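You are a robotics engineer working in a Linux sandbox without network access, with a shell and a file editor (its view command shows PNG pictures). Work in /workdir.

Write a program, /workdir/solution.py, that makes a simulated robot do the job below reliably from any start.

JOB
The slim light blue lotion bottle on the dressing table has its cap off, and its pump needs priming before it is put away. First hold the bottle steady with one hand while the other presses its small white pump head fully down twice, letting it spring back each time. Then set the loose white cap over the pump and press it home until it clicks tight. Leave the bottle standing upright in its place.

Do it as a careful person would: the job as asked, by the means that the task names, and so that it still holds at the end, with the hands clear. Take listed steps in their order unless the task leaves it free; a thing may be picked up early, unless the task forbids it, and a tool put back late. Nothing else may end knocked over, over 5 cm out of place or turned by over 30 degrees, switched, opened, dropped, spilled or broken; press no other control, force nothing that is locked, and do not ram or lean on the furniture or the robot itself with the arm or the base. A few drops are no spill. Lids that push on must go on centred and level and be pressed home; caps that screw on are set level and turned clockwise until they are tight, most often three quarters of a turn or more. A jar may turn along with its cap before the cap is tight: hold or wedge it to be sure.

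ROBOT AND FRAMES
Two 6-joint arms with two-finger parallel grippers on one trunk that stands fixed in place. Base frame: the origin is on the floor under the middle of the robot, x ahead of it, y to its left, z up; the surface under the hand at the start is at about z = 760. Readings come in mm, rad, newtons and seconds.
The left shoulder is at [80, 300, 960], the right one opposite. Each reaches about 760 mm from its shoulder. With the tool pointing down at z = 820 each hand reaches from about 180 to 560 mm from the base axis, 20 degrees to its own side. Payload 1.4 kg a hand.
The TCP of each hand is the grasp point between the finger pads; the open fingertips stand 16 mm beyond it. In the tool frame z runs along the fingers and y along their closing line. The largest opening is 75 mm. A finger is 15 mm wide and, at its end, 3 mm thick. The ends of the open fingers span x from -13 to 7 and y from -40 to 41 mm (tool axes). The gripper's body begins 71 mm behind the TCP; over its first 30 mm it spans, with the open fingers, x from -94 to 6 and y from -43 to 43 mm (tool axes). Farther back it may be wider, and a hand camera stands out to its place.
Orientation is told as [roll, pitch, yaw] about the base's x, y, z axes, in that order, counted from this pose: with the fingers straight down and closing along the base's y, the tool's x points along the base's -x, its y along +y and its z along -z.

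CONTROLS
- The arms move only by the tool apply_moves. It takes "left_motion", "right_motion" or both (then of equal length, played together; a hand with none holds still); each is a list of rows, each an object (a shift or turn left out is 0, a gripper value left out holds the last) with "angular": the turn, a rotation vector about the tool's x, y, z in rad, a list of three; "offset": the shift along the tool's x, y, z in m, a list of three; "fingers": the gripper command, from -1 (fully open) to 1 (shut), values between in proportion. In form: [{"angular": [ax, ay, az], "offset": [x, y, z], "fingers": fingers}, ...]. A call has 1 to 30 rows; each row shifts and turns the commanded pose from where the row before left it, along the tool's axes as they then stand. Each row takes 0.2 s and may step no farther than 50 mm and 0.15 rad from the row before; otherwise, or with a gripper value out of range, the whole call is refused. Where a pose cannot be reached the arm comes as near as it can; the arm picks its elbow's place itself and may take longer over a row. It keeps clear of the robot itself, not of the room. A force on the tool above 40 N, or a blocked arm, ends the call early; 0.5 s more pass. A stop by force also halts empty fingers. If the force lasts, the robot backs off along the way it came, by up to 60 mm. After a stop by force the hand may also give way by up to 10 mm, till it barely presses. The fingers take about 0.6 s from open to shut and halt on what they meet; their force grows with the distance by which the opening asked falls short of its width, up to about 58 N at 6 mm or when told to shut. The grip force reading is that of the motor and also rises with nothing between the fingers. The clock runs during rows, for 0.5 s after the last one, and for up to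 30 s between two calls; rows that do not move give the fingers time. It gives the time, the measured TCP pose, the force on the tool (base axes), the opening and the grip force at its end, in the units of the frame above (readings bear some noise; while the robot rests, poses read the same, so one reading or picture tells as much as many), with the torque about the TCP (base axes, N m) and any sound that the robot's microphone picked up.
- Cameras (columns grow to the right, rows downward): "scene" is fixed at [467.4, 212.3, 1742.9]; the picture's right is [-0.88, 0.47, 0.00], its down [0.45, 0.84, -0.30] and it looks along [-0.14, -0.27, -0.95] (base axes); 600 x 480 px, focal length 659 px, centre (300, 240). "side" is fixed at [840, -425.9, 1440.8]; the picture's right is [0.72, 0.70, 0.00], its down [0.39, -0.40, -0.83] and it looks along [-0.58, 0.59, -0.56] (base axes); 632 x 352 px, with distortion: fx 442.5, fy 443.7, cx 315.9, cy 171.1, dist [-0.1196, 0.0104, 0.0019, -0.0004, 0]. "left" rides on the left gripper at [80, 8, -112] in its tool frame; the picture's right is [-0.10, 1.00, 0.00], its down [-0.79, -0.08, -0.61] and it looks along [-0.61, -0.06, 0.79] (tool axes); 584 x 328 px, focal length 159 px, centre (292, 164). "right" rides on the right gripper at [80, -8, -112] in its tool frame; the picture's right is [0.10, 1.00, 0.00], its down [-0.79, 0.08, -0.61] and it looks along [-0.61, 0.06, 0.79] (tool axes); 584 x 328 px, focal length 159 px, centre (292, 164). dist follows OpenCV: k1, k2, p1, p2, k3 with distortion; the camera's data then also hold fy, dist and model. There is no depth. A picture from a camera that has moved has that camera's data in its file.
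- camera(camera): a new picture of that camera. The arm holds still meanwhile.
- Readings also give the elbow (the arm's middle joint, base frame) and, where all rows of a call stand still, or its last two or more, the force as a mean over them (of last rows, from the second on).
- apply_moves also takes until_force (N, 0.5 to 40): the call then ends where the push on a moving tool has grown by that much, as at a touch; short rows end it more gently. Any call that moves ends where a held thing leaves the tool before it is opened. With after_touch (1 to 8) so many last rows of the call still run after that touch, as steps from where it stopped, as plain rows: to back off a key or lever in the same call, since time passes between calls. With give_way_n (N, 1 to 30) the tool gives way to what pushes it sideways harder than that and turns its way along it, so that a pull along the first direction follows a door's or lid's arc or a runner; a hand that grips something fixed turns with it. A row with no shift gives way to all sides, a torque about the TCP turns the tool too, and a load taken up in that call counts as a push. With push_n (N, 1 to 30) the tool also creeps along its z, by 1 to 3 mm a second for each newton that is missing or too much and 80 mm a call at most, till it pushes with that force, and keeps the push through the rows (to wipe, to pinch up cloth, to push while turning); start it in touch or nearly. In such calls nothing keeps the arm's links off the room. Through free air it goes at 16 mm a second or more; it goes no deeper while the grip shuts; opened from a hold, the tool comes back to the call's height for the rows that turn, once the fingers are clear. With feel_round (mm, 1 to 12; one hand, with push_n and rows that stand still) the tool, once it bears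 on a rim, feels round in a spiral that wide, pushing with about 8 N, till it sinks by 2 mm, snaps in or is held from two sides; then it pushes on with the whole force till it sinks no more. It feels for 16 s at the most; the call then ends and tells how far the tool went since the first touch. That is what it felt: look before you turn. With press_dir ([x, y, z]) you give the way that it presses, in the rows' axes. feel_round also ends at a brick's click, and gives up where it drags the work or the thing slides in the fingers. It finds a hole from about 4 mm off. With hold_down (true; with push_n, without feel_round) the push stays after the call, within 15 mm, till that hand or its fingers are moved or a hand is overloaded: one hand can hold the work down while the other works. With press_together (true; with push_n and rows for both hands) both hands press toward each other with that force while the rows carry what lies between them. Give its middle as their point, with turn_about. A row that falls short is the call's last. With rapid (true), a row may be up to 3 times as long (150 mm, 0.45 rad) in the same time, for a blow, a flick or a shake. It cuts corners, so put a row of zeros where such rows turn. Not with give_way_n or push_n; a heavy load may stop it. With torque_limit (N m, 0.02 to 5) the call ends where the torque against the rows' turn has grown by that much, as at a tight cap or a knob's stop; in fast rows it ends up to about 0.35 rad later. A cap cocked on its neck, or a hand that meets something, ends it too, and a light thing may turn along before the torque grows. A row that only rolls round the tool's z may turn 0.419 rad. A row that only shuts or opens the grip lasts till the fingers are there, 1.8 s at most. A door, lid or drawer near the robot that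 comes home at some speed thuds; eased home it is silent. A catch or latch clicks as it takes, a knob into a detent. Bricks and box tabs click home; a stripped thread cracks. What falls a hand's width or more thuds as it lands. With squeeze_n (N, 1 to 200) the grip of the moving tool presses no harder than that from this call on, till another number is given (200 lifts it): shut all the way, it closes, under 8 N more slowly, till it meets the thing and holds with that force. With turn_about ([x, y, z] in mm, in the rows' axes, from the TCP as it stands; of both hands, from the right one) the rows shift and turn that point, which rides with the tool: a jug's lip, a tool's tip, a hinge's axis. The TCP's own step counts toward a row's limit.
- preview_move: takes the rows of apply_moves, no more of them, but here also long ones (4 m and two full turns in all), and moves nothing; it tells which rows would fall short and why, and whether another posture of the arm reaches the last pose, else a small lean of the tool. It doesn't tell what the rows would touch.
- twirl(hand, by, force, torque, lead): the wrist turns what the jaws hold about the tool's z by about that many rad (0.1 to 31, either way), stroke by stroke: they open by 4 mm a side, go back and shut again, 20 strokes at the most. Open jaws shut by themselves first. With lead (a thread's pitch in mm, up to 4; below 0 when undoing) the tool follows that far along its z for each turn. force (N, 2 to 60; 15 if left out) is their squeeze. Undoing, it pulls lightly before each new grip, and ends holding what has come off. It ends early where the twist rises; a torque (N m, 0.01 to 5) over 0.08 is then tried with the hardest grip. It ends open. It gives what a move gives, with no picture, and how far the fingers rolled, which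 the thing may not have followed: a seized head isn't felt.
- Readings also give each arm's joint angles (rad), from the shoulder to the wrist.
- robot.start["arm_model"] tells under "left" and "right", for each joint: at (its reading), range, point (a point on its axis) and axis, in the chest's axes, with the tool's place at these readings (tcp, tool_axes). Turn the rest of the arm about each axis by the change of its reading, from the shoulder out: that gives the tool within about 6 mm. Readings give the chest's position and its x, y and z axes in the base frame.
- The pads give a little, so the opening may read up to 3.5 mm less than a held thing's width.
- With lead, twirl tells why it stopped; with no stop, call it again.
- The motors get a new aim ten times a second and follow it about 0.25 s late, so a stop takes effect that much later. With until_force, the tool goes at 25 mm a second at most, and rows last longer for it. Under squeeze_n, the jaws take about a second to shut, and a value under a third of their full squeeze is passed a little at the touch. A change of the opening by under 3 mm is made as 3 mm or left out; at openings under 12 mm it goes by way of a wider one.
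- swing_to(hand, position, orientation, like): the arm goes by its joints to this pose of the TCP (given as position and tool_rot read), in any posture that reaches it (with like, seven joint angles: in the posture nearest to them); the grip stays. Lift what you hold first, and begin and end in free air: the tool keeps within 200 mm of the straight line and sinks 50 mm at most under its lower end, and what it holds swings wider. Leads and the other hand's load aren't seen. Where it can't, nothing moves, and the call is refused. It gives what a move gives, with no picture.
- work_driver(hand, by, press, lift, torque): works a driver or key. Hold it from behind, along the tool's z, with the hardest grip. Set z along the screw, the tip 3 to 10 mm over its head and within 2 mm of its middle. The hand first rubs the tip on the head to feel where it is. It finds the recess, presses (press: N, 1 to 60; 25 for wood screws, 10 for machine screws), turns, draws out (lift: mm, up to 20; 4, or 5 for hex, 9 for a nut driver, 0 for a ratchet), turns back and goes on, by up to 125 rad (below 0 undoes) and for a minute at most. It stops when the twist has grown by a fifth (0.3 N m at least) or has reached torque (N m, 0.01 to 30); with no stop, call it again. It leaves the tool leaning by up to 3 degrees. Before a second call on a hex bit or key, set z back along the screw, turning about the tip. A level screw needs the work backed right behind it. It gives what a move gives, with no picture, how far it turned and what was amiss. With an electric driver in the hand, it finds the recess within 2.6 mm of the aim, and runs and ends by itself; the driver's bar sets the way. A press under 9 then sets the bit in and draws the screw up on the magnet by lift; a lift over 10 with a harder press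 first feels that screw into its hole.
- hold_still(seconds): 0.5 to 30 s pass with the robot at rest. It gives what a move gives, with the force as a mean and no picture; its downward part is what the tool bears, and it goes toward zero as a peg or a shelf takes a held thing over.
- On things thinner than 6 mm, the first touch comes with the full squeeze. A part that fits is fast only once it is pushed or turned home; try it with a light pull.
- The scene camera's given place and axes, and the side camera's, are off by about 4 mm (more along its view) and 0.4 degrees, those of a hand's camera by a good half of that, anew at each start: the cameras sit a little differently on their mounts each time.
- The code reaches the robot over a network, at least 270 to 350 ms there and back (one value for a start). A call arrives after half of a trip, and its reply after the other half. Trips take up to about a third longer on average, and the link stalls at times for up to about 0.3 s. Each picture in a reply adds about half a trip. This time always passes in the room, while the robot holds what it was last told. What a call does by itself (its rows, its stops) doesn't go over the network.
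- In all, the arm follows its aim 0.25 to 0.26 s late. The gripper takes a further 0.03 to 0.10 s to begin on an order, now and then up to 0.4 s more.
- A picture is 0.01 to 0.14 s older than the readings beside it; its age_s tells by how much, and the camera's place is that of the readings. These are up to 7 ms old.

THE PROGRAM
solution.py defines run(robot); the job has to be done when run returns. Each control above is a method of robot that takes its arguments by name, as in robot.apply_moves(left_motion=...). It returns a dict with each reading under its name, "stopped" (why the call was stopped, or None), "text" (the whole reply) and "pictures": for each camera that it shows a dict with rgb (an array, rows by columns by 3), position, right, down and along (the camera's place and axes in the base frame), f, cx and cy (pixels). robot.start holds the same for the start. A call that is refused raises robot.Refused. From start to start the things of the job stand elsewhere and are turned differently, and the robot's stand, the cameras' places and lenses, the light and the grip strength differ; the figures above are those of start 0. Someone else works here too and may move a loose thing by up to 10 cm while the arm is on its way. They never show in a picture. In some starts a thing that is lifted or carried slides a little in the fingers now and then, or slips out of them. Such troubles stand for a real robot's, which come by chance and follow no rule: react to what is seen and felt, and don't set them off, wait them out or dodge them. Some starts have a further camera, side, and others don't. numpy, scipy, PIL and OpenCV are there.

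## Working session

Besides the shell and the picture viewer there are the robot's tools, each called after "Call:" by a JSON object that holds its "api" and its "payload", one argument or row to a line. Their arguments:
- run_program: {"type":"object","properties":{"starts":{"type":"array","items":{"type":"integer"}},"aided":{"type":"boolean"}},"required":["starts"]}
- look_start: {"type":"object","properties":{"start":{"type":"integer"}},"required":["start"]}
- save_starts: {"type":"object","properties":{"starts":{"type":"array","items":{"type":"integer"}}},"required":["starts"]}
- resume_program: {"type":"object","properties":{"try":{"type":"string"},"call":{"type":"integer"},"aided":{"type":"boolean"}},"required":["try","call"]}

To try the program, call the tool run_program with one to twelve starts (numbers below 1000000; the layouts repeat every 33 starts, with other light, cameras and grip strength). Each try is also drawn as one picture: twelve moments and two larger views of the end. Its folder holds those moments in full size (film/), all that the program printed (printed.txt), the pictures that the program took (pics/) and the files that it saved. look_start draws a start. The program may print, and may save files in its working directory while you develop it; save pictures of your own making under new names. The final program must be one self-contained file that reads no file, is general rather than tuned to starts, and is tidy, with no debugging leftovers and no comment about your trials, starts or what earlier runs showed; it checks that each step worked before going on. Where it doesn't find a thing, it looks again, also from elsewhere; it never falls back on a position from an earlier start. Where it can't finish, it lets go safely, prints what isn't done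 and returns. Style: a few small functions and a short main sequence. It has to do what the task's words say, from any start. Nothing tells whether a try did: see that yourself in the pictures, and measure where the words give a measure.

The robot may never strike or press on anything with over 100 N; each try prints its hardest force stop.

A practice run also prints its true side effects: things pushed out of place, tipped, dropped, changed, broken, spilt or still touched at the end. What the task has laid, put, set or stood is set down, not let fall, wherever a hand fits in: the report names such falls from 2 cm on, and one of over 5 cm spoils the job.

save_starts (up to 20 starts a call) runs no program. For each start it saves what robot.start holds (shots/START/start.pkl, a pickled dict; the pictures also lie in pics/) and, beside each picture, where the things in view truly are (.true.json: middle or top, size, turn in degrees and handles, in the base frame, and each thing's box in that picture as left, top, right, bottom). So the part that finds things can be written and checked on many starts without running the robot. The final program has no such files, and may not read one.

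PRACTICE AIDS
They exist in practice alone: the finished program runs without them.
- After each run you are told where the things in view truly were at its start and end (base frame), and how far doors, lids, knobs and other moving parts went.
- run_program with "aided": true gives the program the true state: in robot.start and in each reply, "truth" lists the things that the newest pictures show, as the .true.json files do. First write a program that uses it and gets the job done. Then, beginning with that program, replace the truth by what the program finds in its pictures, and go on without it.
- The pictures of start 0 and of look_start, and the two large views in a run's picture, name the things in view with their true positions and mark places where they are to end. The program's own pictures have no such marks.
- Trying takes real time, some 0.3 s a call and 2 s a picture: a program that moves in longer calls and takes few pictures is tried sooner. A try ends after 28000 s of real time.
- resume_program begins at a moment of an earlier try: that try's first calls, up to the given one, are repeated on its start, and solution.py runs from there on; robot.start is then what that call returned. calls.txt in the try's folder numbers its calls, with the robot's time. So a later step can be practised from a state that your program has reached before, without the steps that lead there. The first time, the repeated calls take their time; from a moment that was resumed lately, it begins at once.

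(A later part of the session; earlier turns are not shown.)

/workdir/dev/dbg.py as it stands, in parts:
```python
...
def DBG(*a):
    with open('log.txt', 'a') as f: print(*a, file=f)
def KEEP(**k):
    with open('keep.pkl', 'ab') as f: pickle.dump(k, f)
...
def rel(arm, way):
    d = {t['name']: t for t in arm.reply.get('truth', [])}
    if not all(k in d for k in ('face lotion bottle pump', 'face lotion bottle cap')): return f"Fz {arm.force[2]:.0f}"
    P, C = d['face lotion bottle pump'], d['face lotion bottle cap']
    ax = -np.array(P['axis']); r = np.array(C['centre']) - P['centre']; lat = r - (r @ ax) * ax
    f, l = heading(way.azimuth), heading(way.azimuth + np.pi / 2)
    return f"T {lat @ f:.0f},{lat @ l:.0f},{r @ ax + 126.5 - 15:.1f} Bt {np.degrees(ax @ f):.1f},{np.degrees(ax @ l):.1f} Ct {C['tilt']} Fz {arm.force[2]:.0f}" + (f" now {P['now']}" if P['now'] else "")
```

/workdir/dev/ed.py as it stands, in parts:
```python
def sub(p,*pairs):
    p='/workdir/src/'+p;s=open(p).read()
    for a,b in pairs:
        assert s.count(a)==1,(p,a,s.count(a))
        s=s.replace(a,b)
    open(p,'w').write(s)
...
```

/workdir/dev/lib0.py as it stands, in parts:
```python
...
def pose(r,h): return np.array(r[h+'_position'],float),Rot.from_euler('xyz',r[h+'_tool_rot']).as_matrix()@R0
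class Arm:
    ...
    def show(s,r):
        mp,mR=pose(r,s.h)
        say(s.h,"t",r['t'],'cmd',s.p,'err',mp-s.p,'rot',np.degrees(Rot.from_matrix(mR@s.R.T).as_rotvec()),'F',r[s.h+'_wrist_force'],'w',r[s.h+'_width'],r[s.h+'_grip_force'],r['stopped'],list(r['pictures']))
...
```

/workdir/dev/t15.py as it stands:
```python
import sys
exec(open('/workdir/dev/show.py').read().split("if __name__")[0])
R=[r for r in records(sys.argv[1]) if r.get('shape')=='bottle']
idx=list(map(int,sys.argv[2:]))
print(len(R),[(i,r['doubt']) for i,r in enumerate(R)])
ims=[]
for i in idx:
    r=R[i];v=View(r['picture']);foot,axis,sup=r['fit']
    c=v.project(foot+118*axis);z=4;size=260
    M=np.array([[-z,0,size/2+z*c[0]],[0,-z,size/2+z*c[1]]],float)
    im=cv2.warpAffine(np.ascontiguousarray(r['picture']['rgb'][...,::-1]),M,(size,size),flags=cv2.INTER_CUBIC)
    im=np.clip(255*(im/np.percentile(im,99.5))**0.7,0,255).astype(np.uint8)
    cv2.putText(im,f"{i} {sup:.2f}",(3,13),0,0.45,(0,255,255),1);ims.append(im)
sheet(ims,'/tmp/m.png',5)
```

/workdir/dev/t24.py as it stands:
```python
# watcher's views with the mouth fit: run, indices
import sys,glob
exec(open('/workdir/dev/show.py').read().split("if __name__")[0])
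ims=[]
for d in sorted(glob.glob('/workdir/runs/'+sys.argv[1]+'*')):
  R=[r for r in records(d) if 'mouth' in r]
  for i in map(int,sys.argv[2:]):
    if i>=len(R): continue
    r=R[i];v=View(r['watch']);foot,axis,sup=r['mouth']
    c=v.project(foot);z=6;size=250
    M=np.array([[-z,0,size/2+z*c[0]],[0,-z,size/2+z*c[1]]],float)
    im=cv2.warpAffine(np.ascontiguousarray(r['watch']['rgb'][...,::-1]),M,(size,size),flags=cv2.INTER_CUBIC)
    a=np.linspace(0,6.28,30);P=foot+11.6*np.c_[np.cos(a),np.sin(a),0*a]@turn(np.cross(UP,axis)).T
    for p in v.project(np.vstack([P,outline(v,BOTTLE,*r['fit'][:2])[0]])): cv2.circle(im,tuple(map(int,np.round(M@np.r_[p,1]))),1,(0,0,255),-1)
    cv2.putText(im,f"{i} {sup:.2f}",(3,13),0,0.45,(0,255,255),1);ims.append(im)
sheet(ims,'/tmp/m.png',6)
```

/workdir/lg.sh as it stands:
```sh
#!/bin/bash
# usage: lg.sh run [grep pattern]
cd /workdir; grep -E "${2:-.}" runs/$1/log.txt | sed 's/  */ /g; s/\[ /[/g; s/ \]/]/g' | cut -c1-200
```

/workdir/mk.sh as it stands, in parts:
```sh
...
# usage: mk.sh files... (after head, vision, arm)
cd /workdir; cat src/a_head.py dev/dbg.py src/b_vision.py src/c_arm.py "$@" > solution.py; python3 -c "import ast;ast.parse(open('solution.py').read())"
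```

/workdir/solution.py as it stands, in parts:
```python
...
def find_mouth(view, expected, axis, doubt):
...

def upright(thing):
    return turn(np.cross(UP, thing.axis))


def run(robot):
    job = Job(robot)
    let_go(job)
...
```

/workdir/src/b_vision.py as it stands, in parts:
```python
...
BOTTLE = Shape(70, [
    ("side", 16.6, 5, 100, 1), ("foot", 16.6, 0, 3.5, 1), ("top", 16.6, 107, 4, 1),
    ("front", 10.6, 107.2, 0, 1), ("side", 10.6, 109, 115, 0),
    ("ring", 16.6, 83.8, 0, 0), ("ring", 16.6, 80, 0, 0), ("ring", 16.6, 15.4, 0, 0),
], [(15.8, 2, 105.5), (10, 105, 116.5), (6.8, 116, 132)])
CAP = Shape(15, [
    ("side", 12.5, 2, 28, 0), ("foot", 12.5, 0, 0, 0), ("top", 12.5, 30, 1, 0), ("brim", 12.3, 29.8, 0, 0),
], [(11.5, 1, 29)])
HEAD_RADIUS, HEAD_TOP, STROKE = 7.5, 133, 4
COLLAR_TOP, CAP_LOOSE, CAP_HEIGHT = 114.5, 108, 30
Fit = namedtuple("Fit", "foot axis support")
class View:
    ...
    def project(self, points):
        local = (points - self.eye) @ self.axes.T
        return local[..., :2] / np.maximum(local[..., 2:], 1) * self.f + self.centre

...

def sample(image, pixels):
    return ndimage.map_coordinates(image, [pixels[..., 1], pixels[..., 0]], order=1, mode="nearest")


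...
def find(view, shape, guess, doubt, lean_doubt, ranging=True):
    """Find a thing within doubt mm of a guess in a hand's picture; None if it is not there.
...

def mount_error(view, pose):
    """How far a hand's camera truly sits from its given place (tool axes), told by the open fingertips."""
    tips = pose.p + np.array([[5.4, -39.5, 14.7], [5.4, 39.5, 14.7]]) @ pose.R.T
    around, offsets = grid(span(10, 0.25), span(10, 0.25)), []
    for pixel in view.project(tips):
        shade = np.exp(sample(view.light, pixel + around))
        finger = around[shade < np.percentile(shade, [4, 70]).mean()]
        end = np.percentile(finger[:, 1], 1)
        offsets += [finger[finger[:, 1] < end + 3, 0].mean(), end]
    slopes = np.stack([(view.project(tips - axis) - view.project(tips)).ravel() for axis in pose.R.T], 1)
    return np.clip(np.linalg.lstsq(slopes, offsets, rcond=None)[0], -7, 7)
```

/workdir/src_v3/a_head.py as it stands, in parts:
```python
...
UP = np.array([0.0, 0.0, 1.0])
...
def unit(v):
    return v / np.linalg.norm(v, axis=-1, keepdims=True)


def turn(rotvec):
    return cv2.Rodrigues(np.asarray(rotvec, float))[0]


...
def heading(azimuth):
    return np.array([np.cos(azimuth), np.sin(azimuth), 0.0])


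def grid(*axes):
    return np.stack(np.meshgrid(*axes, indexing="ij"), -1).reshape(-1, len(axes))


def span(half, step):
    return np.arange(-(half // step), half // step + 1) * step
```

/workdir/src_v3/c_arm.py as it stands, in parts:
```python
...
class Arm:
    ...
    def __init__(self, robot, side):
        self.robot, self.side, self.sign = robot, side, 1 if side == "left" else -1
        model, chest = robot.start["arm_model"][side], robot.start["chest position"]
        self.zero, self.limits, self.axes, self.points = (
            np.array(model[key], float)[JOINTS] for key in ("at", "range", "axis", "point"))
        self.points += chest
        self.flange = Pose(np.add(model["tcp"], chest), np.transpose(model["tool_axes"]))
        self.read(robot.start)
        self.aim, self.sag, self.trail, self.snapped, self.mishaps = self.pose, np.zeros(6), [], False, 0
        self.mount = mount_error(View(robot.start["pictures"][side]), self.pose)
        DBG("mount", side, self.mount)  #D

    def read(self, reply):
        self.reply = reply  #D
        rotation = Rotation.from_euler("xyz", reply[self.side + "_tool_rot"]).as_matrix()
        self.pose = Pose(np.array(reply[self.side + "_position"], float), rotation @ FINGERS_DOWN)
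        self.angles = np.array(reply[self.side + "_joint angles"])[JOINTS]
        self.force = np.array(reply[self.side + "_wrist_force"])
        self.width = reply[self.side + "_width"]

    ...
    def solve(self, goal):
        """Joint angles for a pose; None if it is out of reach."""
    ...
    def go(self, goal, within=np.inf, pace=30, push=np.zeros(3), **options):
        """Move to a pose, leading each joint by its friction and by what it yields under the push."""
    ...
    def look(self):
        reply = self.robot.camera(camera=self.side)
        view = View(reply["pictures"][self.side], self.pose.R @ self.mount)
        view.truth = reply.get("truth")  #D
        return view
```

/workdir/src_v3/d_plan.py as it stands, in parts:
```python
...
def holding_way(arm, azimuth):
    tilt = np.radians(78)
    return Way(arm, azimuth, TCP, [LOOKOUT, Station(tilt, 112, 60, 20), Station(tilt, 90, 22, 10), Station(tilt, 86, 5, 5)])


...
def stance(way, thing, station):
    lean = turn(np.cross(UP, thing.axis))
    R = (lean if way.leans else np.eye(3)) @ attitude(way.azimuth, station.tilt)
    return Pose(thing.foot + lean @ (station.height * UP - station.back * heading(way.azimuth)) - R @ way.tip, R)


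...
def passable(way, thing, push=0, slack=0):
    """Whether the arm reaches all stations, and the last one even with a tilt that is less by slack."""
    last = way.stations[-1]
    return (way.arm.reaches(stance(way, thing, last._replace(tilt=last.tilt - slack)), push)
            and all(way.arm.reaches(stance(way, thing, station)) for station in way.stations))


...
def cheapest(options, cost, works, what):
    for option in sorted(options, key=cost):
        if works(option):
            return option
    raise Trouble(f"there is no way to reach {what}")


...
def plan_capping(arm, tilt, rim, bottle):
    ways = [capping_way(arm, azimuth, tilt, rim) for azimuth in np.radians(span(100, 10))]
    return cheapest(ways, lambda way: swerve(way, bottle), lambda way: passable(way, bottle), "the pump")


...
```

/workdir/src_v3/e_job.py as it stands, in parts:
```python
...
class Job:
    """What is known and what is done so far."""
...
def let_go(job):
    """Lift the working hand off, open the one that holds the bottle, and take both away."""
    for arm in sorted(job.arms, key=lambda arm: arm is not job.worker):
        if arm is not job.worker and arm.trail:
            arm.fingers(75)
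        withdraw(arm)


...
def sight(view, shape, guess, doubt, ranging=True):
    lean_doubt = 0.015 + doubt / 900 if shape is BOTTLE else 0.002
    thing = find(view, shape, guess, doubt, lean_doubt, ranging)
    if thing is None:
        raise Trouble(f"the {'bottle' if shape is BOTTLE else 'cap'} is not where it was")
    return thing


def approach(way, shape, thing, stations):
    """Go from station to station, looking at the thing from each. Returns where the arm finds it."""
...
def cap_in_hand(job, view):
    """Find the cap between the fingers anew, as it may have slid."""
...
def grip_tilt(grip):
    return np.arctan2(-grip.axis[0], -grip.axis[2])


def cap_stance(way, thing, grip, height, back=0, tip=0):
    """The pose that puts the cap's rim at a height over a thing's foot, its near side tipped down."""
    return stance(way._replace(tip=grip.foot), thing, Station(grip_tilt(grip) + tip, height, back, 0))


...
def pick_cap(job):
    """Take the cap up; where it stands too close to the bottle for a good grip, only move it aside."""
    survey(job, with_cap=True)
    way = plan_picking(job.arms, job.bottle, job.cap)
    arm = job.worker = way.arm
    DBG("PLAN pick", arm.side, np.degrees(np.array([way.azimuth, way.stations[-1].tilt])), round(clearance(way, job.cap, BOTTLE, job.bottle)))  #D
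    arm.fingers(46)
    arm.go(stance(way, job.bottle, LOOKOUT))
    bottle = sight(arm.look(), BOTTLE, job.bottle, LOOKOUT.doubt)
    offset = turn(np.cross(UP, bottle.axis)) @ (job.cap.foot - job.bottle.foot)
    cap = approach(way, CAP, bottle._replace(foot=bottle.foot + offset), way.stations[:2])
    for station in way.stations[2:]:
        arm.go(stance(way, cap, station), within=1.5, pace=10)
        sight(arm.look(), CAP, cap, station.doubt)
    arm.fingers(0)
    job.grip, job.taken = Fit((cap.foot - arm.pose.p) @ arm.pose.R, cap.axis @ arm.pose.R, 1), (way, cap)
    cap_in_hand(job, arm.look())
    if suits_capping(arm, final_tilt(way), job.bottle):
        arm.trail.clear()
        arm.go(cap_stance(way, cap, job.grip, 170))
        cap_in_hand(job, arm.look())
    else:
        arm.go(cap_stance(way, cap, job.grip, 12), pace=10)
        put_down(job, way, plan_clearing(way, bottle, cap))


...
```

```bash
cd /workdir; python3 - <<'E'
exec(open('/workdir/dev/ed.py').read())
sub('b_vision.py',("COLLAR_TOP, CAP_LOOSE, CAP_HEIGHT = 114.5, 108, 30","COLLAR_TOP, CAP_LOOSE, CAP_HEIGHT, MOUTH_RADIUS = 116, 108, 30, 11.4"),
("def mount_error(",'''def find_mouth(view, guess, doubt):
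    """Find the cap's dark mouth, seen from below, near a guess; None if it doesn't show."""
    ray = unit(guess.foot - view.eye)
    side = unit(np.cross(guess.axis, ray))
    frame = np.array([side, guess.axis, np.cross(guess.axis, side)])
    slopes = np.linspace(-1.9, 1.9, 21)
    normals = np.c_[np.sin(slopes), np.cos(slopes), 0 * slopes]
    rim = MOUTH_RADIUS * unit(np.c_[np.sin(slopes), 0 * slopes, (ray @ guess.axis) * np.cos(slopes)])
    places = guess.foot + grid(span(doubt, 0.25), span(doubt, 0.5)) @ frame[:2]
    found = []
    for roll in span(0.04 * doubt, 0.03):
        axes = frame @ turn(roll * frame[2])
        outer, inner = (sample(view.light, view.project(places[:, None] + (rim + step * normals) @ axes))
                        for step in (1.2, -1.2))
        scores = (outer - inner).mean(1)
        found.append(Fit(places[scores.argmax()], axes[1], scores.max()))
    mouth = max(found, key=lambda fit: fit.support)
    KEEP(watch=view.picture, mouth=tuple(mouth), guess=tuple(guess), doubt=doubt)  #D
    return mouth if mouth.support > 0.3 else None


def mount_error('''),
("def sample(image",'''def upright(thing):
    """The turn that takes the vertical to a thing's axis."""
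    return turn(np.cross(UP, thing.axis))


def sample(image'''))
sub('c_arm.py',("        self.mount = mount_error","        self.bottle = None\n        self.mount = mount_error"))
E
sed -i "s/np.vstack(\[P,outline(v,BOTTLE,\*r\['fit'\]\[:2\])\[0\]\])/P/" dev/t24.py
cat > src/x_watch.py <<'E'


def see_bottle(arm, doubt, ranging=True):
    view = arm.look()
    arm.bottle = sight(view, BOTTLE, arm.bottle, doubt, ranging)
    return view


def see_rim(job, way, doubt):
    arm, other = job.worker, job.helper
    views = see_bottle(arm, 5, False), see_bottle(other, 5, False)
    guess = Fit(arm.pose.p + arm.pose.R @ job.grip.foot, arm.pose.R @ job.grip.axis, 1)
    cap = find(views[0], CAP, guess, 4, 0.01, ranging=False) or guess
    job.grip = Fit((cap.foot - arm.pose.p) @ arm.pose.R, cap.axis @ arm.pose.R, 1)
    own, side = upright(arm.bottle), upright(other.bottle)
    X = offset = (cap.foot - arm.bottle.foot) @ own
    mouth = find_mouth(views[1], Fit(other.bottle.foot + side @ offset, side @ (cap.axis @ own), 1), doubt)
    F = turn(way.azimuth * UP);pitch = 0
    if mouth:
        pts = offset, (mouth.foot - other.bottle.foot) @ side
        rays = [unit(p - v.eye) @ f for p, v, f in zip((cap.foot, mouth.foot), views, (own, side))]
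        A = [np.eye(3) - np.outer(r, r) for r in rays]
        X = np.linalg.solve(A[0] + A[1], A[0] @ pts[0] + A[1] @ pts[1])
        arm.bottle = arm.bottle._replace(foot=arm.bottle.foot + own @ (offset - X))
        pitch = np.degrees((mouth.axis @ side - cap.axis @ own) @ F)[0]
        if doubt > 8:
            job.grip = job.grip._replace(axis=own @ (mouth.axis @ side) @ arm.pose.R)
    arm.reply['truth'] = views[1].truth
    DBG("M", X @ F, "own", offset @ F, "s %.2f pitch %.1f" % (mouth.support if mouth else 0, pitch), rel(arm, way))
    return X @ F


def line_up(job, way, height, back, tip, within, doubt):
    for _ in range(4):
        way.arm.go(cap_stance(way, way.arm.bottle, job.grip, height, back, tip), within=within, pace=6)
        if np.linalg.norm((see_rim(job, way, doubt) - [-back, 0, height]) * [0.6, 1, 1]) < within:
            break


def run(robot):
    job = Job(robot)
    let_go(job)
    pick_cap(job)
    arm = job.worker
    other = job.helper = [a for a in job.arms if a is not arm][0]
    way = plan_capping(arm, grip_tilt(job.grip), job.grip.foot, job.bottle)
    arm.bottle = approach(way, BOTTLE, job.bottle, way.stations[:2])
    watch = cheapest([holding_way(other, way.azimuth - other.sign * np.radians(a)) for a in (90, 80, 100, 70, 110)], lambda w: 0, lambda w: passable(w, job.bottle), "x")
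    DBG("PLAN watch", np.degrees([way.azimuth, watch.azimuth]))
    other.bottle = approach(watch, BOTTLE, job.bottle, watch.stations[:2])
    line_up(job, way, HEAD_TOP + 8, 0, 0, 3, 10)
    tip = np.radians(18)
    for k in range(5):
        line_up(job, way, COLLAR_TOP + 7, 3.5, tip, 2.5, 6)
        line_up(job, way, COLLAR_TOP + 0.8, 3.5, tip, 1, 3)
        rest = other.bottle
        for h, back, t, push in ((COLLAR_TOP, -2.5, tip, 0), (COLLAR_TOP - 3.5, -2.5, tip / 2, 0.5), (CAP_LOOSE + 1, -1, 0, 0.5)):
            arm.go(cap_stance(way, arm.bottle, job.grip, h, back, t), pace=3, push=-push * UP)
            arm.reply['truth'] = see_bottle(other, 5, False).truth
            DBG("HOOK %.1f %.1f" % ((other.bottle.foot - rest.foot) @ heading(way.azimuth), 116 * (other.bottle.axis - rest.axis) @ heading(way.azimuth)), rel(arm, way))
        if arm.snapped: break
        arm.go(cap_stance(way, arm.bottle, job.grip, COLLAR_TOP + 8), pace=3)
    arm.go(cap_stance(way, arm.bottle, job.grip, HEAD_TOP + 12, 5, 0), pace=6)
E
python3 - <<'E'
exec(open('/workdir/dev/ed.py').read())
sub('e_job.py',("""    cap = approach(way, CAP, bottle._replace(foot=bottle.foot + offset), way.stations[:2])
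    for station in way.stations[2:]:
        arm.go(stance(way, cap, station), within=1.5, pace=10)
        sight(arm.look(), CAP, cap, station.doubt)
""","""    cap = approach(way, CAP, bottle._replace(foot=bottle.foot + offset), way.stations)
"""),
("""        arm.go(cap_stance(way, cap, job.grip, 170))
        cap_in_hand(job, arm.look())
""","""        arm.go(cap_stance(way, cap, job.grip, 170))
"""))
E
./mk.sh src/d_plan.py src/e_job.py src/x_watch.py
```

```text
(no output)
```

Call:
{"api": "run_program", "payload": {
  "starts": [113,122,101],
  "aided": true
}}

```text
start 113: the program ran to its end; ended at 210 s after 154 calls; force stops 0; side effects: pile face lotion/cap is still touched; picture: runs/028_start113/film.png
truly, at the start (base frame, mm): face lotion bottle middle [524.0, -16.0, 818.0], turned -58.0 degrees; face lotion bottle pump middle [524.0, -16.0, 886.0], slid to -0.0 (shut 0.0, open 4.0); face lotion bottle cap middle [540.0, 50.0, 775.0], turned -90.0 degrees; honey cream jar lid middle [725.0, 365.0, 797.0], turned -75.0 degrees; honey cream jar middle [725.0, 365.0, 780.0], turned -75.0 degrees; expired clay mask jar lid middle [740.0, 190.0, 798.0], turned -90.0 degrees; aloe cream jar lid middle [760.0, 280.0, 803.0], turned -15.0 degrees; expired clay mask jar middle [740.0, 190.0, 781.0], turned -90.0 degrees; aloe cream jar middle [760.0, 280.0, 782.0], turned -15.0 degrees; shea butter jar lid middle [778.0, 339.0, 795.0], turned -16.0 degrees; retinol cream jar lid middle [457.0, 679.0, 794.0], turned 0.0 degrees; shea butter jar middle [778.0, 339.0, 779.0], turned -16.0 degrees; lip balm stick cap middle [740.0, 110.0, 816.0], turned -90.0 degrees; sleep cream jar lid middle [760.0, 445.0, 797.0], turned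 -132.0 degrees; sleep cream jar middle [760.0, 445.0, 781.0], turned -132.0 degrees; lip balm stick middle [740.0, 110.0, 792.0], turned -90.0 degrees
truly, at the end (base frame, mm): face lotion bottle middle [524.0, -16.0, 818.0], turned -58.0 degrees; face lotion bottle pump middle [524.0, -16.0, 886.0], slid to -0.0 (shut 0.0, open 4.0); face lotion bottle cap middle [516.0, -9.0, 915.0], turned -48.0 degrees; lip balm stick cap middle [740.0, 110.0, 816.0], turned -90.0 degrees; lip balm stick cap middle [760.0, 60.0, 816.0], turned -70.0 degrees; lip balm stick middle [740.0, 110.0, 792.0], turned -90.0 degrees; lip balm stick middle [760.0, 60.0, 792.0], turned -70.0 degrees; square bin middle [790.0, -80.0, 787.0], turned -87.0 degrees; expired clay mask jar lid middle [740.0, 190.0, 798.0], turned -90.0 degrees; expired clay mask jar middle [740.0, 190.0, 781.0], turned -90.0 degrees; cooling gel jar lid middle [817.0, 57.0, 798.0], turned -22.0 degrees; cooling gel jar middle [817.0, 57.0, 780.0], turned -22.0 degrees; lip salve pot lid middle [805.0, 130.0, 777.0], turned -60.0 degrees; lip salve pot middle [805.0, 130.0, 769.0], turned -60.0 degrees; travel bottle cap middle [870.0, 70.0, 835.0], turned -90.0 degrees; travel bottle middle [870.0, 70.0, 797.0], turned -90.0 degrees
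truly, parts that move: face lotion bottle pump slides from 0 (shut) to 4 (open) mm: -0 at the start, -0 to -0 on the way, -0 at the end

start 122: the program ran to its end; ended at 192 s after 134 calls; force stops 0; side effects: pile face lotion/cap is still touched; picture: runs/028_start122/film.png
truly, at the start (base frame, mm): face lotion bottle middle [363.0, 76.0, 818.0], turned -92.0 degrees; face lotion bottle pump middle [363.0, 76.0, 886.0], slid to -0.0 (shut 0.0, open 4.0); face lotion bottle cap middle [440.0, 100.0, 775.0], turned -90.0 degrees; expired clay mask jar lid middle [640.0, 240.0, 798.0], turned -90.0 degrees; expired clay mask jar middle [640.0, 240.0, 781.0], turned -90.0 degrees; honey cream jar lid middle [625.0, 415.0, 797.0], turned -75.0 degrees; aloe cream jar lid middle [660.0, 330.0, 803.0], turned -15.0 degrees; honey cream jar middle [625.0, 415.0, 780.0], turned -75.0 degrees; aloe cream jar middle [660.0, 330.0, 782.0], turned -15.0 degrees; lip balm stick cap middle [640.0, 160.0, 816.0], turned -90.0 degrees; lip balm stick middle [640.0, 160.0, 792.0], turned -90.0 degrees; shea butter jar lid middle [678.0, 389.0, 795.0], turned -16.0 degrees; shea butter jar middle [678.0, 389.0, 779.0], turned -16.0 degrees; give-away box middle [700.0, -270.0, 805.0], turned -92.0 degrees; enzyme mask jar lid middle [702.0, 294.0, 783.0], turned 5.0 degrees; enzyme mask jar middle [702.0, 294.0, 773.0], turned 5.0 degrees
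truly, at the end (base frame, mm): face lotion bottle middle [364.0, 76.0, 818.0], turned -93.0 degrees; face lotion bottle pump middle [364.0, 76.0, 886.0], slid to -0.0 (shut 0.0, open 4.0); face lotion bottle cap middle [361.0, 79.0, 917.0], turned -61.0 degrees; lip balm stick cap middle [640.0, 160.0, 816.0], turned -90.0 degrees; lip balm stick cap middle [660.0, 110.0, 816.0], turned -70.0 degrees; lip balm stick middle [640.0, 160.0, 792.0], turned -90.0 degrees; lip balm stick middle [660.0, 110.0, 792.0], turned -70.0 degrees; expired clay mask jar lid middle [640.0, 240.0, 798.0], turned -90.0 degrees; expired clay mask jar middle [640.0, 240.0, 781.0], turned -90.0 degrees; square bin middle [690.0, -30.0, 787.0], turned -87.0 degrees; cooling gel jar lid middle [717.0, 107.0, 798.0], turned -22.0 degrees; cooling gel jar middle [717.0, 107.0, 780.0], turned -22.0 degrees; lip salve pot lid middle [705.0, 180.0, 777.0], turned -60.0 degrees; lip salve pot middle [705.0, 180.0, 769.0], turned -60.0 degrees; aloe cream jar lid middle [660.0, 330.0, 803.0], turned -15.0 degrees; aloe cream jar middle [660.0, 330.0, 782.0], turned -15.0 degrees
truly, parts that move: face lotion bottle pump slides from 0 (shut) to 4 (open) mm: -0 at the start, -0 to -0 on the way, -0 at the end

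start 101: the program ran to its end; ended at 197 s after 140 calls; force stops 0; side effects: pile face lotion/cap is still touched; picture: runs/028_start101/film.png
truly, at the start (base frame, mm): face lotion bottle middle [369.0, -144.0, 818.0], turned 135.0 degrees; face lotion bottle pump middle [369.0, -144.0, 886.0], slid to -0.0 (shut 0.0, open 4.0); honey cream jar lid middle [625.0, 365.0, 797.0], turned -75.0 degrees; honey cream jar middle [625.0, 365.0, 780.0], turned -75.0 degrees; face lotion bottle cap middle [440.0, 50.0, 775.0], turned -90.0 degrees; aloe cream jar lid middle [660.0, 280.0, 803.0], turned -15.0 degrees; expired clay mask jar lid middle [640.0, 190.0, 798.0], turned -90.0 degrees; aloe cream jar middle [660.0, 280.0, 782.0], turned -15.0 degrees; expired clay mask jar middle [640.0, 190.0, 781.0], turned -90.0 degrees; shea butter jar lid middle [678.0, 339.0, 795.0], turned -16.0 degrees; shea butter jar middle [678.0, 339.0, 779.0], turned -16.0 degrees; sleep cream jar lid middle [660.0, 445.0, 797.0], turned -132.0 degrees; lip balm stick cap middle [640.0, 110.0, 816.0], turned -90.0 degrees; give-away box middle [700.0, -320.0, 805.0], turned -92.0 degrees; lip balm stick middle [640.0, 110.0, 792.0], turned -90.0 degrees; enzyme mask jar lid middle [702.0, 244.0, 783.0], turned 5.0 degrees
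truly, at the end (base frame, mm): face lotion bottle middle [370.0, -144.0, 818.0], turned 130.0 degrees; face lotion bottle pump middle [369.0, -145.0, 887.0], slid to -0.0 (shut 0.0, open 4.0); face lotion bottle cap middle [365.0, -148.0, 917.0], turned -103.0 degrees; lip balm stick cap middle [660.0, 60.0, 816.0], turned -70.0 degrees; square bin middle [690.0, -80.0, 787.0], turned -87.0 degrees; lip balm stick middle [660.0, 60.0, 792.0], turned -70.0 degrees; lip balm stick cap middle [640.0, 110.0, 816.0], turned -90.0 degrees; lip balm stick middle [640.0, 110.0, 792.0], turned -90.0 degrees; give-away box middle [700.0, -320.0, 805.0], turned -92.0 degrees; cooling gel jar lid middle [717.0, 57.0, 798.0], turned -22.0 degrees; cooling gel jar middle [717.0, 57.0, 780.0], turned -22.0 degrees; expired clay mask jar lid middle [640.0, 190.0, 798.0], turned -90.0 degrees; expired clay mask jar middle [640.0, 190.0, 781.0], turned -90.0 degrees; lip salve pot lid middle [705.0, 130.0, 777.0], turned -60.0 degrees; lip salve pot middle [705.0, 130.0, 769.0], turned -60.0 degrees
truly, parts that move: face lotion bottle pump slides from 0 (shut) to 4 (open) mm: -0 at the start, -0 to -0 on the way, -0 at the end
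```

```bash
cd /workdir; cat > dev/hk.py <<'E'
import sys,glob,re
for d in sorted(glob.glob('/workdir/runs/'+sys.argv[1]+'*')):
    print(d[-12:]);n=0;h=[]
    for l in open(d+'/log.txt'):
        l=re.sub(r' +',' ',l.strip()).replace('[ ','[').replace(' ]',']')
        if l.startswith('GRIP') or l.startswith('TROUBLE'): print(' ',l)
        if l.startswith('M '):
            if h: print('  ',*h);h=[]
            n+=1;last=re.sub(r' own.*\] s',' s',re.sub(r' Bt.* Ct',' Ct',l[2:])).split(' Fz')[0]
            if first if 'first' in dir() else 1: pass
        if l.startswith('HOOK'):
            if not h: h=[f'n{n}',last];n=0
            h.append('| '+re.sub(r' Ct.*','',l[5:]))
    print('  ',*h)
E
python3 dev/hk.py 028; ./lg.sh 028_start101 '^M' | head -12
```

```text
028_start101
  GRIP [18.1 -0.1 17.1] 38.7 0.87
   n6 [-4.1 0.1 116.5] s 0.84 pitch -0.0 T -8,0,115.5 Ct 15 | -0.1 1.1 T -4,0,113.5 Bt 0.0,0.0 | 0.0 0.1 T -1,0,109.5 Bt -0.3,-0.5 | 0.1 0.6 T 1,-0,109.5 Bt 0.0,0.0
   n3 [-3.9 0.1 117.1] s 0.70 pitch 3.3 T -8,-1,116.7 Ct 17 | 0.1 2.3 T -7,-0,114.5 Bt 0.0,0.0 | -0.2 2.5 T -1,-0,109.5 Bt -0.5,0.3 | -0.4 2.5 T 0,0,108.5 Bt 0.0,0.0
   n5 [-2.9 -0.3 117.5] s 0.75 pitch 1.6 T -7,-0,117.5 Ct 17 | 0.0 1.7 T -4,-1,114.4 Bt 1.0,-0.6 | 0.4 -0.3 T -1,-0,109.5 Bt -0.3,-0.5 | 0.6 -0.1 T -0,-0,108.5 Bt -0.3,-0.5
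   n3 [-3.7 0. 117.3] s 0.76 pitch -4.8 T -8,0,116.5 Ct 18 | -0.2 1.1 T -5,-1,113.5 Bt 0.5,-0.3 | 0.3 0.1 T -2,0,109.5 Bt -0.3,-0.5 | 0.3 1.3 T 0,-0,107.5 Bt 0.5,-0.3
   n3 [-3.7 -0.2 117.] s 0.89 pitch 1.6 T -9,-0,117.5 Ct 18 | -0.0 2.4 T -6,-0,113.4 Bt 1.3,-0.1 | -0.2 0.8 T -2,0,111.5 Bt 0.0,0.0 | -0.1 0.7 T 1,-0,108.5 Bt 0.0,0.0
028_start113
  GRIP [15.1 -1.7 17.3] 49.3 0.72
   n3 [-3.6 -0.5 117.1] s 0.98 pitch 0.0 T -8,-0,116.5 Ct 15 | 0.1 2.6 T -5,-0,114.4 Bt 1.2,0.3 | 0.2 -1.8 T -1,0,110.5 Bt -0.7,1.7 | -0.1 -4.1 T 1,-1,110.5 Bt -2.4,1.0
   n3 [-3.8 0.5 117.6] s 0.91 pitch -1.6 T -9,0,116.5 Ct 19 | -0.0 1.2 T -5,-0,114.4 Bt 0.8,-0.1 | -0.1 0.0 T -4,-0,113.5 Bt 0.0,0.0 | -0.2 -0.8 T -1,-1,114.5 Bt -0.8,0.1
   n5 [-3.5 0.8 117.2] s 0.90 pitch -1.6 T -8,1,116.5 Ct 20 | 0.0 3.1 T -6,-1,114.3 Bt 1.6,-0.1 | -0.1 -0.6 T -2,1,110.5 Bt 0.0,0.0 | -0.3 -1.5 T -1,1,108.5 Bt -0.8,0.1
   n6 [-3.4 -0.5 117.7] s 0.62 pitch -1.6 T -9,-1,117.5 Ct 20 | 0.0 -0.1 T -1,0,119.5 Bt 0.0,0.0 | 0.0 -0.6 T 1,1,117.5 Bt 0.0,0.0 | -0.0 -1.1 T 2,1,115.5 Bt -0.4,-0.4
   n3 [-3.2 0. 117.] s 0.85 pitch -1.6 T -9,-1,115.5 Ct 21 | -0.0 2.4 T -5,-0,113.4 Bt 0.9,0.7 | -0.1 -0.3 T -2,-1,109.5 Bt -0.4,0.4 | 0.1 -1.6 T -1,-1,108.5 Bt -1.2,0.5
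028_start122
  GRIP [17.8 -0.7 13.8] 40.4 0.83
   n6 [-3.7 0. 117.4] s 0.80 pitch 1.6 T -9,0,117.5 Ct 20 | -0.0 1.8 T -6,0,113.4 Bt 0.8,-0.1 | 0.2 5.7 T -3,0,112.4 Bt 2.9,1.0 | 0.2 6.6 T -1,0,109.4 Bt 3.3,0.5
   n4 [-4.4 0.8 116.9] s 0.85 pitch -3.2 T -10,1,116.5 Ct 21 | -0.1 0.2 T -6,0,112.5 Bt 0.0,0.0 | -0.0 5.7 T -4,0,112.3 Bt 2.9,0.2 | 0.1 8.2 T -1,0,110.4 Bt 4.1,0.5
   n4 [-3.1 0.5 116.5] s 0.91 pitch -3.2 T -8,1,115.5 Ct 22 | -0.1 1.6 T -6,-0,112.4 Bt 0.8,-0.1 | 0.0 6.7 T -4,-0,112.3 Bt 3.7,0.1 | 0.0 9.7 T -2,-1,111.3 Bt 4.9,0.4
   n2 [-2.9 0.2 116.1] s 0.97 pitch -3.2 T -8,1,115.5 Ct 22 | 0.0 1.9 T -6,0,113.4 Bt 0.8,-0.1 | 0.2 6.4 T -5,-0,112.2 Bt 3.3,0.5 | 0.1 9.8 T -2,-1,111.3 Bt 5.0,1.2
   n2 [-4.2 -0.5 116.9] s 0.78 pitch 0.0 T -9,0,116.5 Ct 22 | -0.0 1.3 T -6,0,111.5 Bt 0.4,0.4 | 0.1 4.9 T -4,0,112.3 Bt 2.1,1.0 | 0.2 8.8 T -2,-1,111.3 Bt 4.2,1.3
M [-0.8 -1.9 140.9] own [-1.1 -1.9 141.3] s 0.83 pitch -16.9 T -4,-2,141.5 Bt 0.0,0.0 Ct 13 Fz -2
M [2.8 1.9 127.5] own [-1.3 0.9 126.5] s 0.66 pitch -12.4 T -5,1,125.5 Bt 0.0,0.0 Ct 15 Fz 0
M [-5. 1.5 121.6] own [-3.7 1.6 121.3] s 0.82 pitch 5.0 T -10,1,121.5 Bt 0.0,0.0 Ct 15 Fz -0
M [-4.2 -0.1 118.5] own [-3.3 -0.2 117.3] s 0.69 pitch -6.4 T -9,-1,116.5 Bt 0.0,0.0 Ct 16 Fz -4
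M [-2.7 -0.4 115.6] own [-3.6 -0.4 116.2] s 0.72 pitch 1.6 T -7,-0,114.5 Bt 0.0,0.0 Ct 16 Fz 1
M [-4.1 0.1 116.5] own [-3.9 0.1 116.5] s 0.84 pitch -0.0 T -8,0,115.5 Bt 0.0,0.0 Ct 15 Fz -1
M [-1.9 -0.1 123.7] own [-3.2 -0.1 124.6] s 0.82 pitch 0.0 T -6,-1,122.6 Bt -1.3,0.1 Ct 15 Fz -0
M [-4.1 -0.5 115.2] own [-4.1 -0.6 114.6] s 0.69 pitch -3.2 T -8,-1,114.7 Bt -1.3,0.1 Ct 17 Fz 0
M [-3.9 0.1 117.1] own [-4.3 0.1 117.2] s 0.70 pitch 3.3 T -8,-1,116.7 Bt -1.3,0.1 Ct 17 Fz -1
M [-2.8 1.7 124.2] own [-3.7 1.7 124.5] s 0.76 pitch -1.6 T -7,1,122.7 Bt -1.3,0.1 Ct 17 Fz 0
M [-8. 0.4 115.9] own [-5.4 0.5 114.1] s 0.80 pitch 1.6 T -13,0,115.5 Bt 0.0,0.0 Ct 18 Fz -3
M [-3.1 -0.2 117.9] own [-3.3 -0.2 118.1] s 0.74 pitch -1.6 T -7,-0,117.5 Bt 0.0,0.0 Ct 17 Fz 1
```

```bash
cd /workdir; ./lg.sh 028_start101 '' | awk '/PLAN pick/{f=1} /^M /{f=0} f' | sed 's/| B .*| C/C/' | cut -c1-130; for r in 115 122 105; do echo $r; ./lg.sh 025_start$r '^(AIM|TIP|SHIFT|PLAN hold|STROKE)' | tr '\n' ';' | cut -c1-1700; echo; done
```

```text
PLAN pick right [40. 38.] 69
fingers right 46 45.0
go right [295.1 -199.9 950.] err [2.7 2.5 -2.7] F [1.5 -2. 0.9] w 45.0 t 16.8 C [440, 50, 775] tilt 0
find bottle 0.75 0.85 moved [0. 1. 0.5] -> [364. -141. 760.5] [1.6 -2.]
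go right [375. -7.9 945.1] err [1.1 1.3 -1.4] F [-5.4 -5.5 -2.6] w 45.0 t 20.0 C [440, 50, 775] tilt 0
find cap 0.66 0.63 moved [4. 3.6 -7.2] -> [440.1 57.5 758.3] [1.6 -2.]
go right [415.9 33.4 823.1] err [2.2 3.3 3.2] F [-1.7 -3.7 1.8] w 45.0 t 23.4 C [440, 50, 775] tilt 0
go right [415.9 33.4 823.1] err [-2.4 -1.2 -2.4] F [3.3 2.7 -1.] w 45.0 t 24.4 C [440, 50, 775] tilt 0
go right [415.9 33.4 823.1] err [0.6 0.8 1.2] F [-0.5 -0.9 1.9] w 45.0 t 25.6 C [440, 50, 775] tilt 0
find cap 0.66 0.71 moved [0.6 -1.7 3.2] -> [440.7 55.8 761.5] [1.6 -2.]
go right [436. 49.7 799.4] err [2. 2.3 1.7] F [-4.4 -3.3 2.4] w 45.0 t 27.7 C [440, 50, 775] tilt 0
go right [436. 49.7 799.4] err [-0.4 -0.4 -0.1] F [-3.3 -3.4 1.3] w 45.0 t 28.8 C [440, 50, 775] tilt 0
find cap 0.66 0.76 moved [-0.5 -1.5 0.3] -> [440.1 54.3 761.8] [1.6 -2.]
go right [440.8 53.5 784.8] err [0.2 0.3 -0.3] F [-4.3 -2.4 0.9] w 45.0 t 30.6 C [440, 50, 775] tilt 0
find cap 0.55 0.79 moved [-0. -1. 0.5] -> [440.1 53.3 762.3] [1.6 -2.]
fingers right 0 24.1
find cap 0.57 0.87 moved [-0.4 0.8 -0.1] -> [439.7 54.1 762.3] [1.8 -1.7]
GRIP [18.1 -0.1 17.1] 38.7 0.87
go right [448. 48.8 956.8] err [-0.6 -1.2 3.] F [-1.1 -1.5 -4.7] w 23.9 t 37.7 C [444, 47, 941] tilt 5
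go right [289. -185.2 959.7] err [-5.4 -0.7 -5.9] F [2. 2.3 2.1] w 23.9 t 40.6 C [290, -186, 957] tilt 12
find bottle 0.71 0.86 moved [0.9 0.2 1.1] -> [364.9 -141.8 761.1] [1.1 -2.3]
go right [340.8 -164.6 940.5] err [2.2 1.1 2.4] F [-4.7 -1.4 -1.6] w 23.9 t 43.1 C [334, -168, 929] tilt 10
find bottle 0.75 0.89 moved [1. 1.9 -0.3] -> [365.9 -139.9 760.8] [1.2 -2.]
PLAN watch [30. -60.]
go left [319. -64.1 950.] err [2.9 -1.7 2.4] F [-3.2 6.2 -2.1] w 75.1 t 47.7 C [334, -168, 930] tilt 10
find bottle 0.66 0.79 moved [23.1 7.4 -7.8] -> [387.1 -134.6 752.2] [-1.1 -5.2]
go left [354.8 -93.1 867.9] err [-0.3 0.8 0.2] F [0.1 -0.2 3.1] w 75.1 t 50.6 C [335, -168, 930] tilt 10
find bottle 0.68 0.77 moved [-2.5 -5.4 2.] -> [384.5 -140.1 754.3] [-1.3 -2.3]
go right [372.3 -143.9 926.3] err [1.6 0.1 1.4] F [-3.2 -2.7 -1.6] w 23.9 t 53.6 C [367, -148, 916] tilt 13
find bottle 0.77 0.87 moved [-1. 2.4 0.6] -> [364.8 -137.5 761.4] [1.3 -2.1]
find bottle 0.69 0.73 moved [-0.1 -0.2 -0.] -> [384.5 -140.2 754.2] [-1.2 -2.1]
find cap 0.51 0.57 moved [0.9 0.1 2.2] -> [367.9 -144.8 902.4] [1.6 -1.9]
115
PLAN hold right [70. -50. 26.];SHIFT [-1. 0.2 -0.2];TIP [3. 0.] 1.32;AIM own [-2.6 -0.8 12.3] side [2.9 -0.8 -0.2];AIM [-0.5 -3.6 10.1];TIP [0.5 1.5] 1.36;AIM own [-1.3 0.9 10.6] side [0.6 -0.1 1.5];AIM [-1.1 0.3 11.];STROKE 129.25 0.03 -0.26 0.03 30.4;STROKE 132.5 0.18 -0.06 0.19 28.3;PLAN hold right [65. -55. 26.];SHIFT [-0.7 0.4 0.1];TIP [-4. 3.5] 0.5;AIM own [-1.6 -1.7 12.8] side [-3.5 1.4 3.7];AIM [-4.4 2.2 17.3];TIP [-3. 6.] 0.48;AIM own [-1.7 0.7 12.1] side [-2.5 1.1 6.2];AIM [-4.1 3.5 17.2];TIP [-2.5 7.] 0.41;AIM own [-0.8 2.2 12.1] side [-1.9 0.9 7.1];AIM [-3. 4.5 17.2];TIP [0. 0.] -0.02;AIM own [2.8 3. 11.1] side None;AIM [2.8 3. 11.1];TIP [-5.5 7.] 0.4;AIM own [1.6 1.7 12.6] side [-4.7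 2. 7.3];AIM [-2.3 7.1 19.9];PLAN hold left [-60. 60. 42.];SHIFT [-2.4 -2.1 0.3];TIP [1.5 -0.5] 0.83;AIM own [0.6 1.1 11.6] side [-1.3 -0.7 -0.6];AIM [-0.2 -0.8 12.3];STROKE 128.5 0.01 -0.13 0.03 20.9;

122
PLAN hold right [65. -55. 26.];SHIFT [-0.3 0.4 0.3];TIP [0. -3.] 1.34;AIM own [0. -1.5 12.8] side [0. 0. -3.];AIM [0.4 -1.4 11.3];STROKE 128.5 0.0 -0.39 0.0 31.1;STROKE 128.5 0.0 -0.39 -0.0 29.2;PLAN hold right [70. -50. 26.];SHIFT [-0.5 0.2 0.6];TIP [-9. -2.5] 0.65;AIM own [1.3 -4.7 13.9] side [-8.5 2.9 -2.5];AIM [-4.6 4. 19.3];TIP [-3. -1.5] 0.83;AIM own [-1.4 -1.1 14.7] side [-2.9 0.9 -1.5];AIM [-3.3 1.8 16.2];TIP [-4. 0.5] 0.82;AIM own [0. -1.6 12.8] side [-3.8 1.2 0.5];AIM [-2.9 2.2 16.];TIP [-7. 1.5] 0.78;AIM own [2.1 -1. 12.7] side [-6.6 2.2 1.5];AIM [-2.9 5.8 18.7];PLAN hold left [-60. 60. 26.];SHIFT [0.3 -0.4 -0.];TIP [0.5 -1.5] 0.72;AIM own [-1.3 -1.1 12.] side [-0.4 -0.2 -1.5];AIM [-1.3 -1.6 11.6];

105
PLAN hold right [70. -50. 32.];SHIFT [-0. -0.2 0.1];TIP [0. -3.5] 1.42;AIM own [-1.6 -2.6 15.9] side [0. -0.1 -3.5];AIM [-1.2 -2.3 14.4];STROKE 128.5 -0.07 -0.25 -0.05 28.3;STROKE 129.75 0.08 -0.16 0.02 28.6;PLAN hold right [65. -55. 36.];SHIFT [0.2 0.2 0.2];TIP [2.5 0.] 0.27;AIM own [-4.5 3.5 9.8] side None;AIM [-4.5 3.5 9.8];TIP [6.5 -5.] 0.91;AIM own [1.7 -1.3 13.8] side [6.1 -2.5 -4.9];AIM [6.5 -7.5 8.];TIP [2. 3.] 0.9;AIM own [-5. 1.1 8.9] side [1.9 -0.6 3.];AIM [-3.9 -1.6 8.7];TIP [1. 1.5] 0.67;AIM own [1.2 -2.3 6.9] side [0.9 -0.3 1.5];AIM [1.7 -3.7 6.7];TIP [0.5 1.5] 0.67;AIM own [-0.6 0.2 10.1] side [0.5 -0.1 1.5];AIM [-0.4 -0.6 10.2];
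```

```bash
cd /workdir; for r in 115 122 105; do python3 dev/t15.py runs/025_start$r 0 | tr -d ' ' | sed 's/),(/ /g'; done; ./lg.sh 025_start122 '' | awk '/PLAN hold right \[70/{f=1} /PLAN hold left/{f=0} f' | sed 's/F \[.*\] w/w/; s/| P.*| C/C/' | cut -c1-150 | tail -32
```

```text
164[(0,40 1,20 2,40 3,20 4,12 5,10 6,5 7,8 8,8 9,5 10,8 11,5 12,5 13,5 14,5 15,5 16,5 17,40 18,20 19,40 20,20 21,12 22,10 23,5 24,8 25,8 26,5 27,8 28,5 29,8 30,5 31,8 32,5 33,8 34,5 35,40 36,20 37,40 38,20 39,12 40,10 41,5 42,8 43,8 44,5 45,5 46,5 47,5 48,40 49,40 50,15 51,8 52,8 53,8 54,8 55,8 56,8 57,8 58,8 59,8 60,8 61,8 62,8 63,8 64,8 65,8 66,8 67,8 68,8 69,8 70,8 71,8 72,8 73,8 74,8 75,8 76,40 77,15 78,8 79,8 80,8 81,8 82,8 83,8 84,8 85,8 86,8 87,8 88,8 89,8 90,8 91,8 92,8 93,8 94,8 95,8 96,8 97,8 98,8 99,8 100,8 101,8 102,8 103,8 104,8 105,40 106,15 107,8 108,8 109,8 110,8 111,8 112,8 113,8 114,8 115,8 116,8 117,8 118,8 119,8 120,8 121,8 122,8 123,8 124,8 125,8 126,8 127,8 128,8 129,8 130,8 131,8 132,40 133,15 134,40 135,15 136,40 137,15 138,8 139,8 140,8 141,8 142,8 143,8 144,8 145,8 146,8 147,8 148,8 149,8 150,8 151,8 152,8 153,8 154,8 155,8 156,8 157,8 158,8 159,8 160,8 161,8 162,8 163,8)]
56[(0,40 1,20 2,40 3,20 4,12 5,10 6,5 7,8 8,8 9,5 10,5 11,5 12,5 13,5 14,5 15,40 16,40 17,15 18,8 19,8 20,8 21,8 22,8 23,8 24,8 25,8 26,8 27,8 28,8 29,40 30,20 31,40 32,20 33,12 34,10 35,5 36,8 37,8 38,5 39,8 40,5 41,8 42,5 43,8 44,5 45,8 46,40 47,20 48,40 49,20 50,12 51,10 52,5 53,8 54,8 55,5)]
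52[(0,40 1,20 2,40 3,20 4,12 5,10 6,5 7,8 8,8 9,5 10,5 11,5 12,5 13,5 14,5 15,40 16,40 17,15 18,8 19,8 20,8 21,8 22,8 23,8 24,8 25,8 26,8 27,8 28,8 29,8 30,8 31,8 32,8 33,8 34,40 35,20 36,40 37,20 38,12 39,10 40,5 41,8 42,8 43,5 44,8 45,5 46,8 47,5 48,8 49,5 50,8 51,5)]
AIM own [-1.4 -1.1 14.7] side [-2.9 0.9 -1.5]
AIM [-3.3 1.8 16.2]
go left [370.5 74.9 902.6] err [1.3 -0.6 2.2] w 0.0 t 228.6 | B [353, 83, 818] tilt 0 C [353, 83, 883] tilt 0
go left [370.5 74.9 902.6] err [0.2 -1.1 0.6] w 0.0 t 229.7 | B [353, 83, 818] tilt 0 C [353, 83, 883] tilt 0
find bottle 0.36 0.57 moved [-1.2 2.9 -1.3] -> [358.8 86.3 736.2] [5.2 -4.1]
find bottle 0.85 0.82 moved [0. 0.1 0.] -> [352.3 86.1 761.6] [-0. -0.]
TIP [-4. 0.5] 0.82
AIM own [0. -1.6 12.8] side [-3.8 1.2 0.5]
AIM [-2.9 2.2 16.]
go left [374.2 72.9 897.9] err [0.5 -0.1 0.9] w 0.0 t 232.2 | B [353, 83, 818] tilt 0 C [353, 84, 883] tilt 0
find bottle 0.36 0.49 moved [-2.1 2.8 -1.4] -> [359.6 85.2 731.6] [5.4 -5.2]
find bottle 0.85 0.82 moved [-0. -0. 0.] -> [352.3 86.1 761.6] [-0. -0.]
TIP [-7. 1.5] 0.78
AIM own [2.1 -1. 12.7] side [-6.6 2.2 1.5]
AIM [-2.9 5.8 18.7]
go left [377.7 66.2 890.2] err [0.1 -1.6 0.2] w 0.0 t 234.8 | B [353, 83, 818] tilt 0 C [353, 83, 883] tilt 0
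go left [377.7 66.2 890.2] err [-1.7 -0.5 0.1] w 0.0 t 235.8 | B [353, 83, 818] tilt 0 C [353, 83, 883] tilt 0
go left [377.7 66.2 890.2] err [-1.3 -0. 0.1] w 0.0 t 236.9 | B [353, 83, 818] tilt 0 C [353, 83, 883] tilt 0
find bottle 0.33 0.34 moved [-2. -3.6 -0.3] -> [362.6 74.8 725.3] [5.1 -3.6]
TROUBLE the bottle is not where it was
go left [360.1 81.3 918.8] err [-1.5 1.4 -1.3] w 0.0 t 239.5 | B [353, 83, 818] tilt 0 C [353, 84, 883] tilt 0
go left [335.9 108. 929.9] err [-2.1 2. -2.5] w 0.0 t 240.8 | B [353, 83, 818] tilt 0 C [353, 84, 883] tilt 0
go left [302.3 153.5 964.8] err [-1.2 0.4 -2.8] w 0.0 t 242.4 | B [353, 83, 818] tilt 0 C [353, 84, 883] tilt 0
go left [370. 350. 970.] err [-1.5 0.2 0.3] w 0.0 t 244.7 | B [353, 83, 818] tilt 0 C [353, 84, 883] tilt 0
fingers right 75 75.0
go right [351.1 80.9 846.9] err [0. 0.8 1.8] w 75.0 t 248.0 | B [353, 84, 818] tilt 0 C [353, 84, 883] tilt 0
go right [347.1 63.5 851.3] err [-0.2 -0.3 1.3] w 75.0 t 249.1 | B [353, 84, 818] tilt 0 C [353, 84, 883] tilt 0
go right [334. 34.4 870.7] err [-0.7 -1. -0.8] w 75.0 t 250.3 | B [353, 84, 818] tilt 0 C [353, 84, 883] tilt 0
go right [333.2 -4.6 950.] err [0.3 -0.7 1.1] w 75.0 t 252.9 | B [353, 84, 818] tilt 0 C [353, 84, 883] tilt 0
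go right [370. -350. 970.] err [-0.7 0.8 1.3] w 75.0 t 256.1 | B [353, 84, 818] tilt 0 C [353, 84, 883] tilt 0
truth B [353, 84, 818] tilt 0 C [353, 84, 883] tilt 0
survey bottle [(0.46, array([361., 80., 760.])), (0.43, array([359., 77., 760.]))]
```

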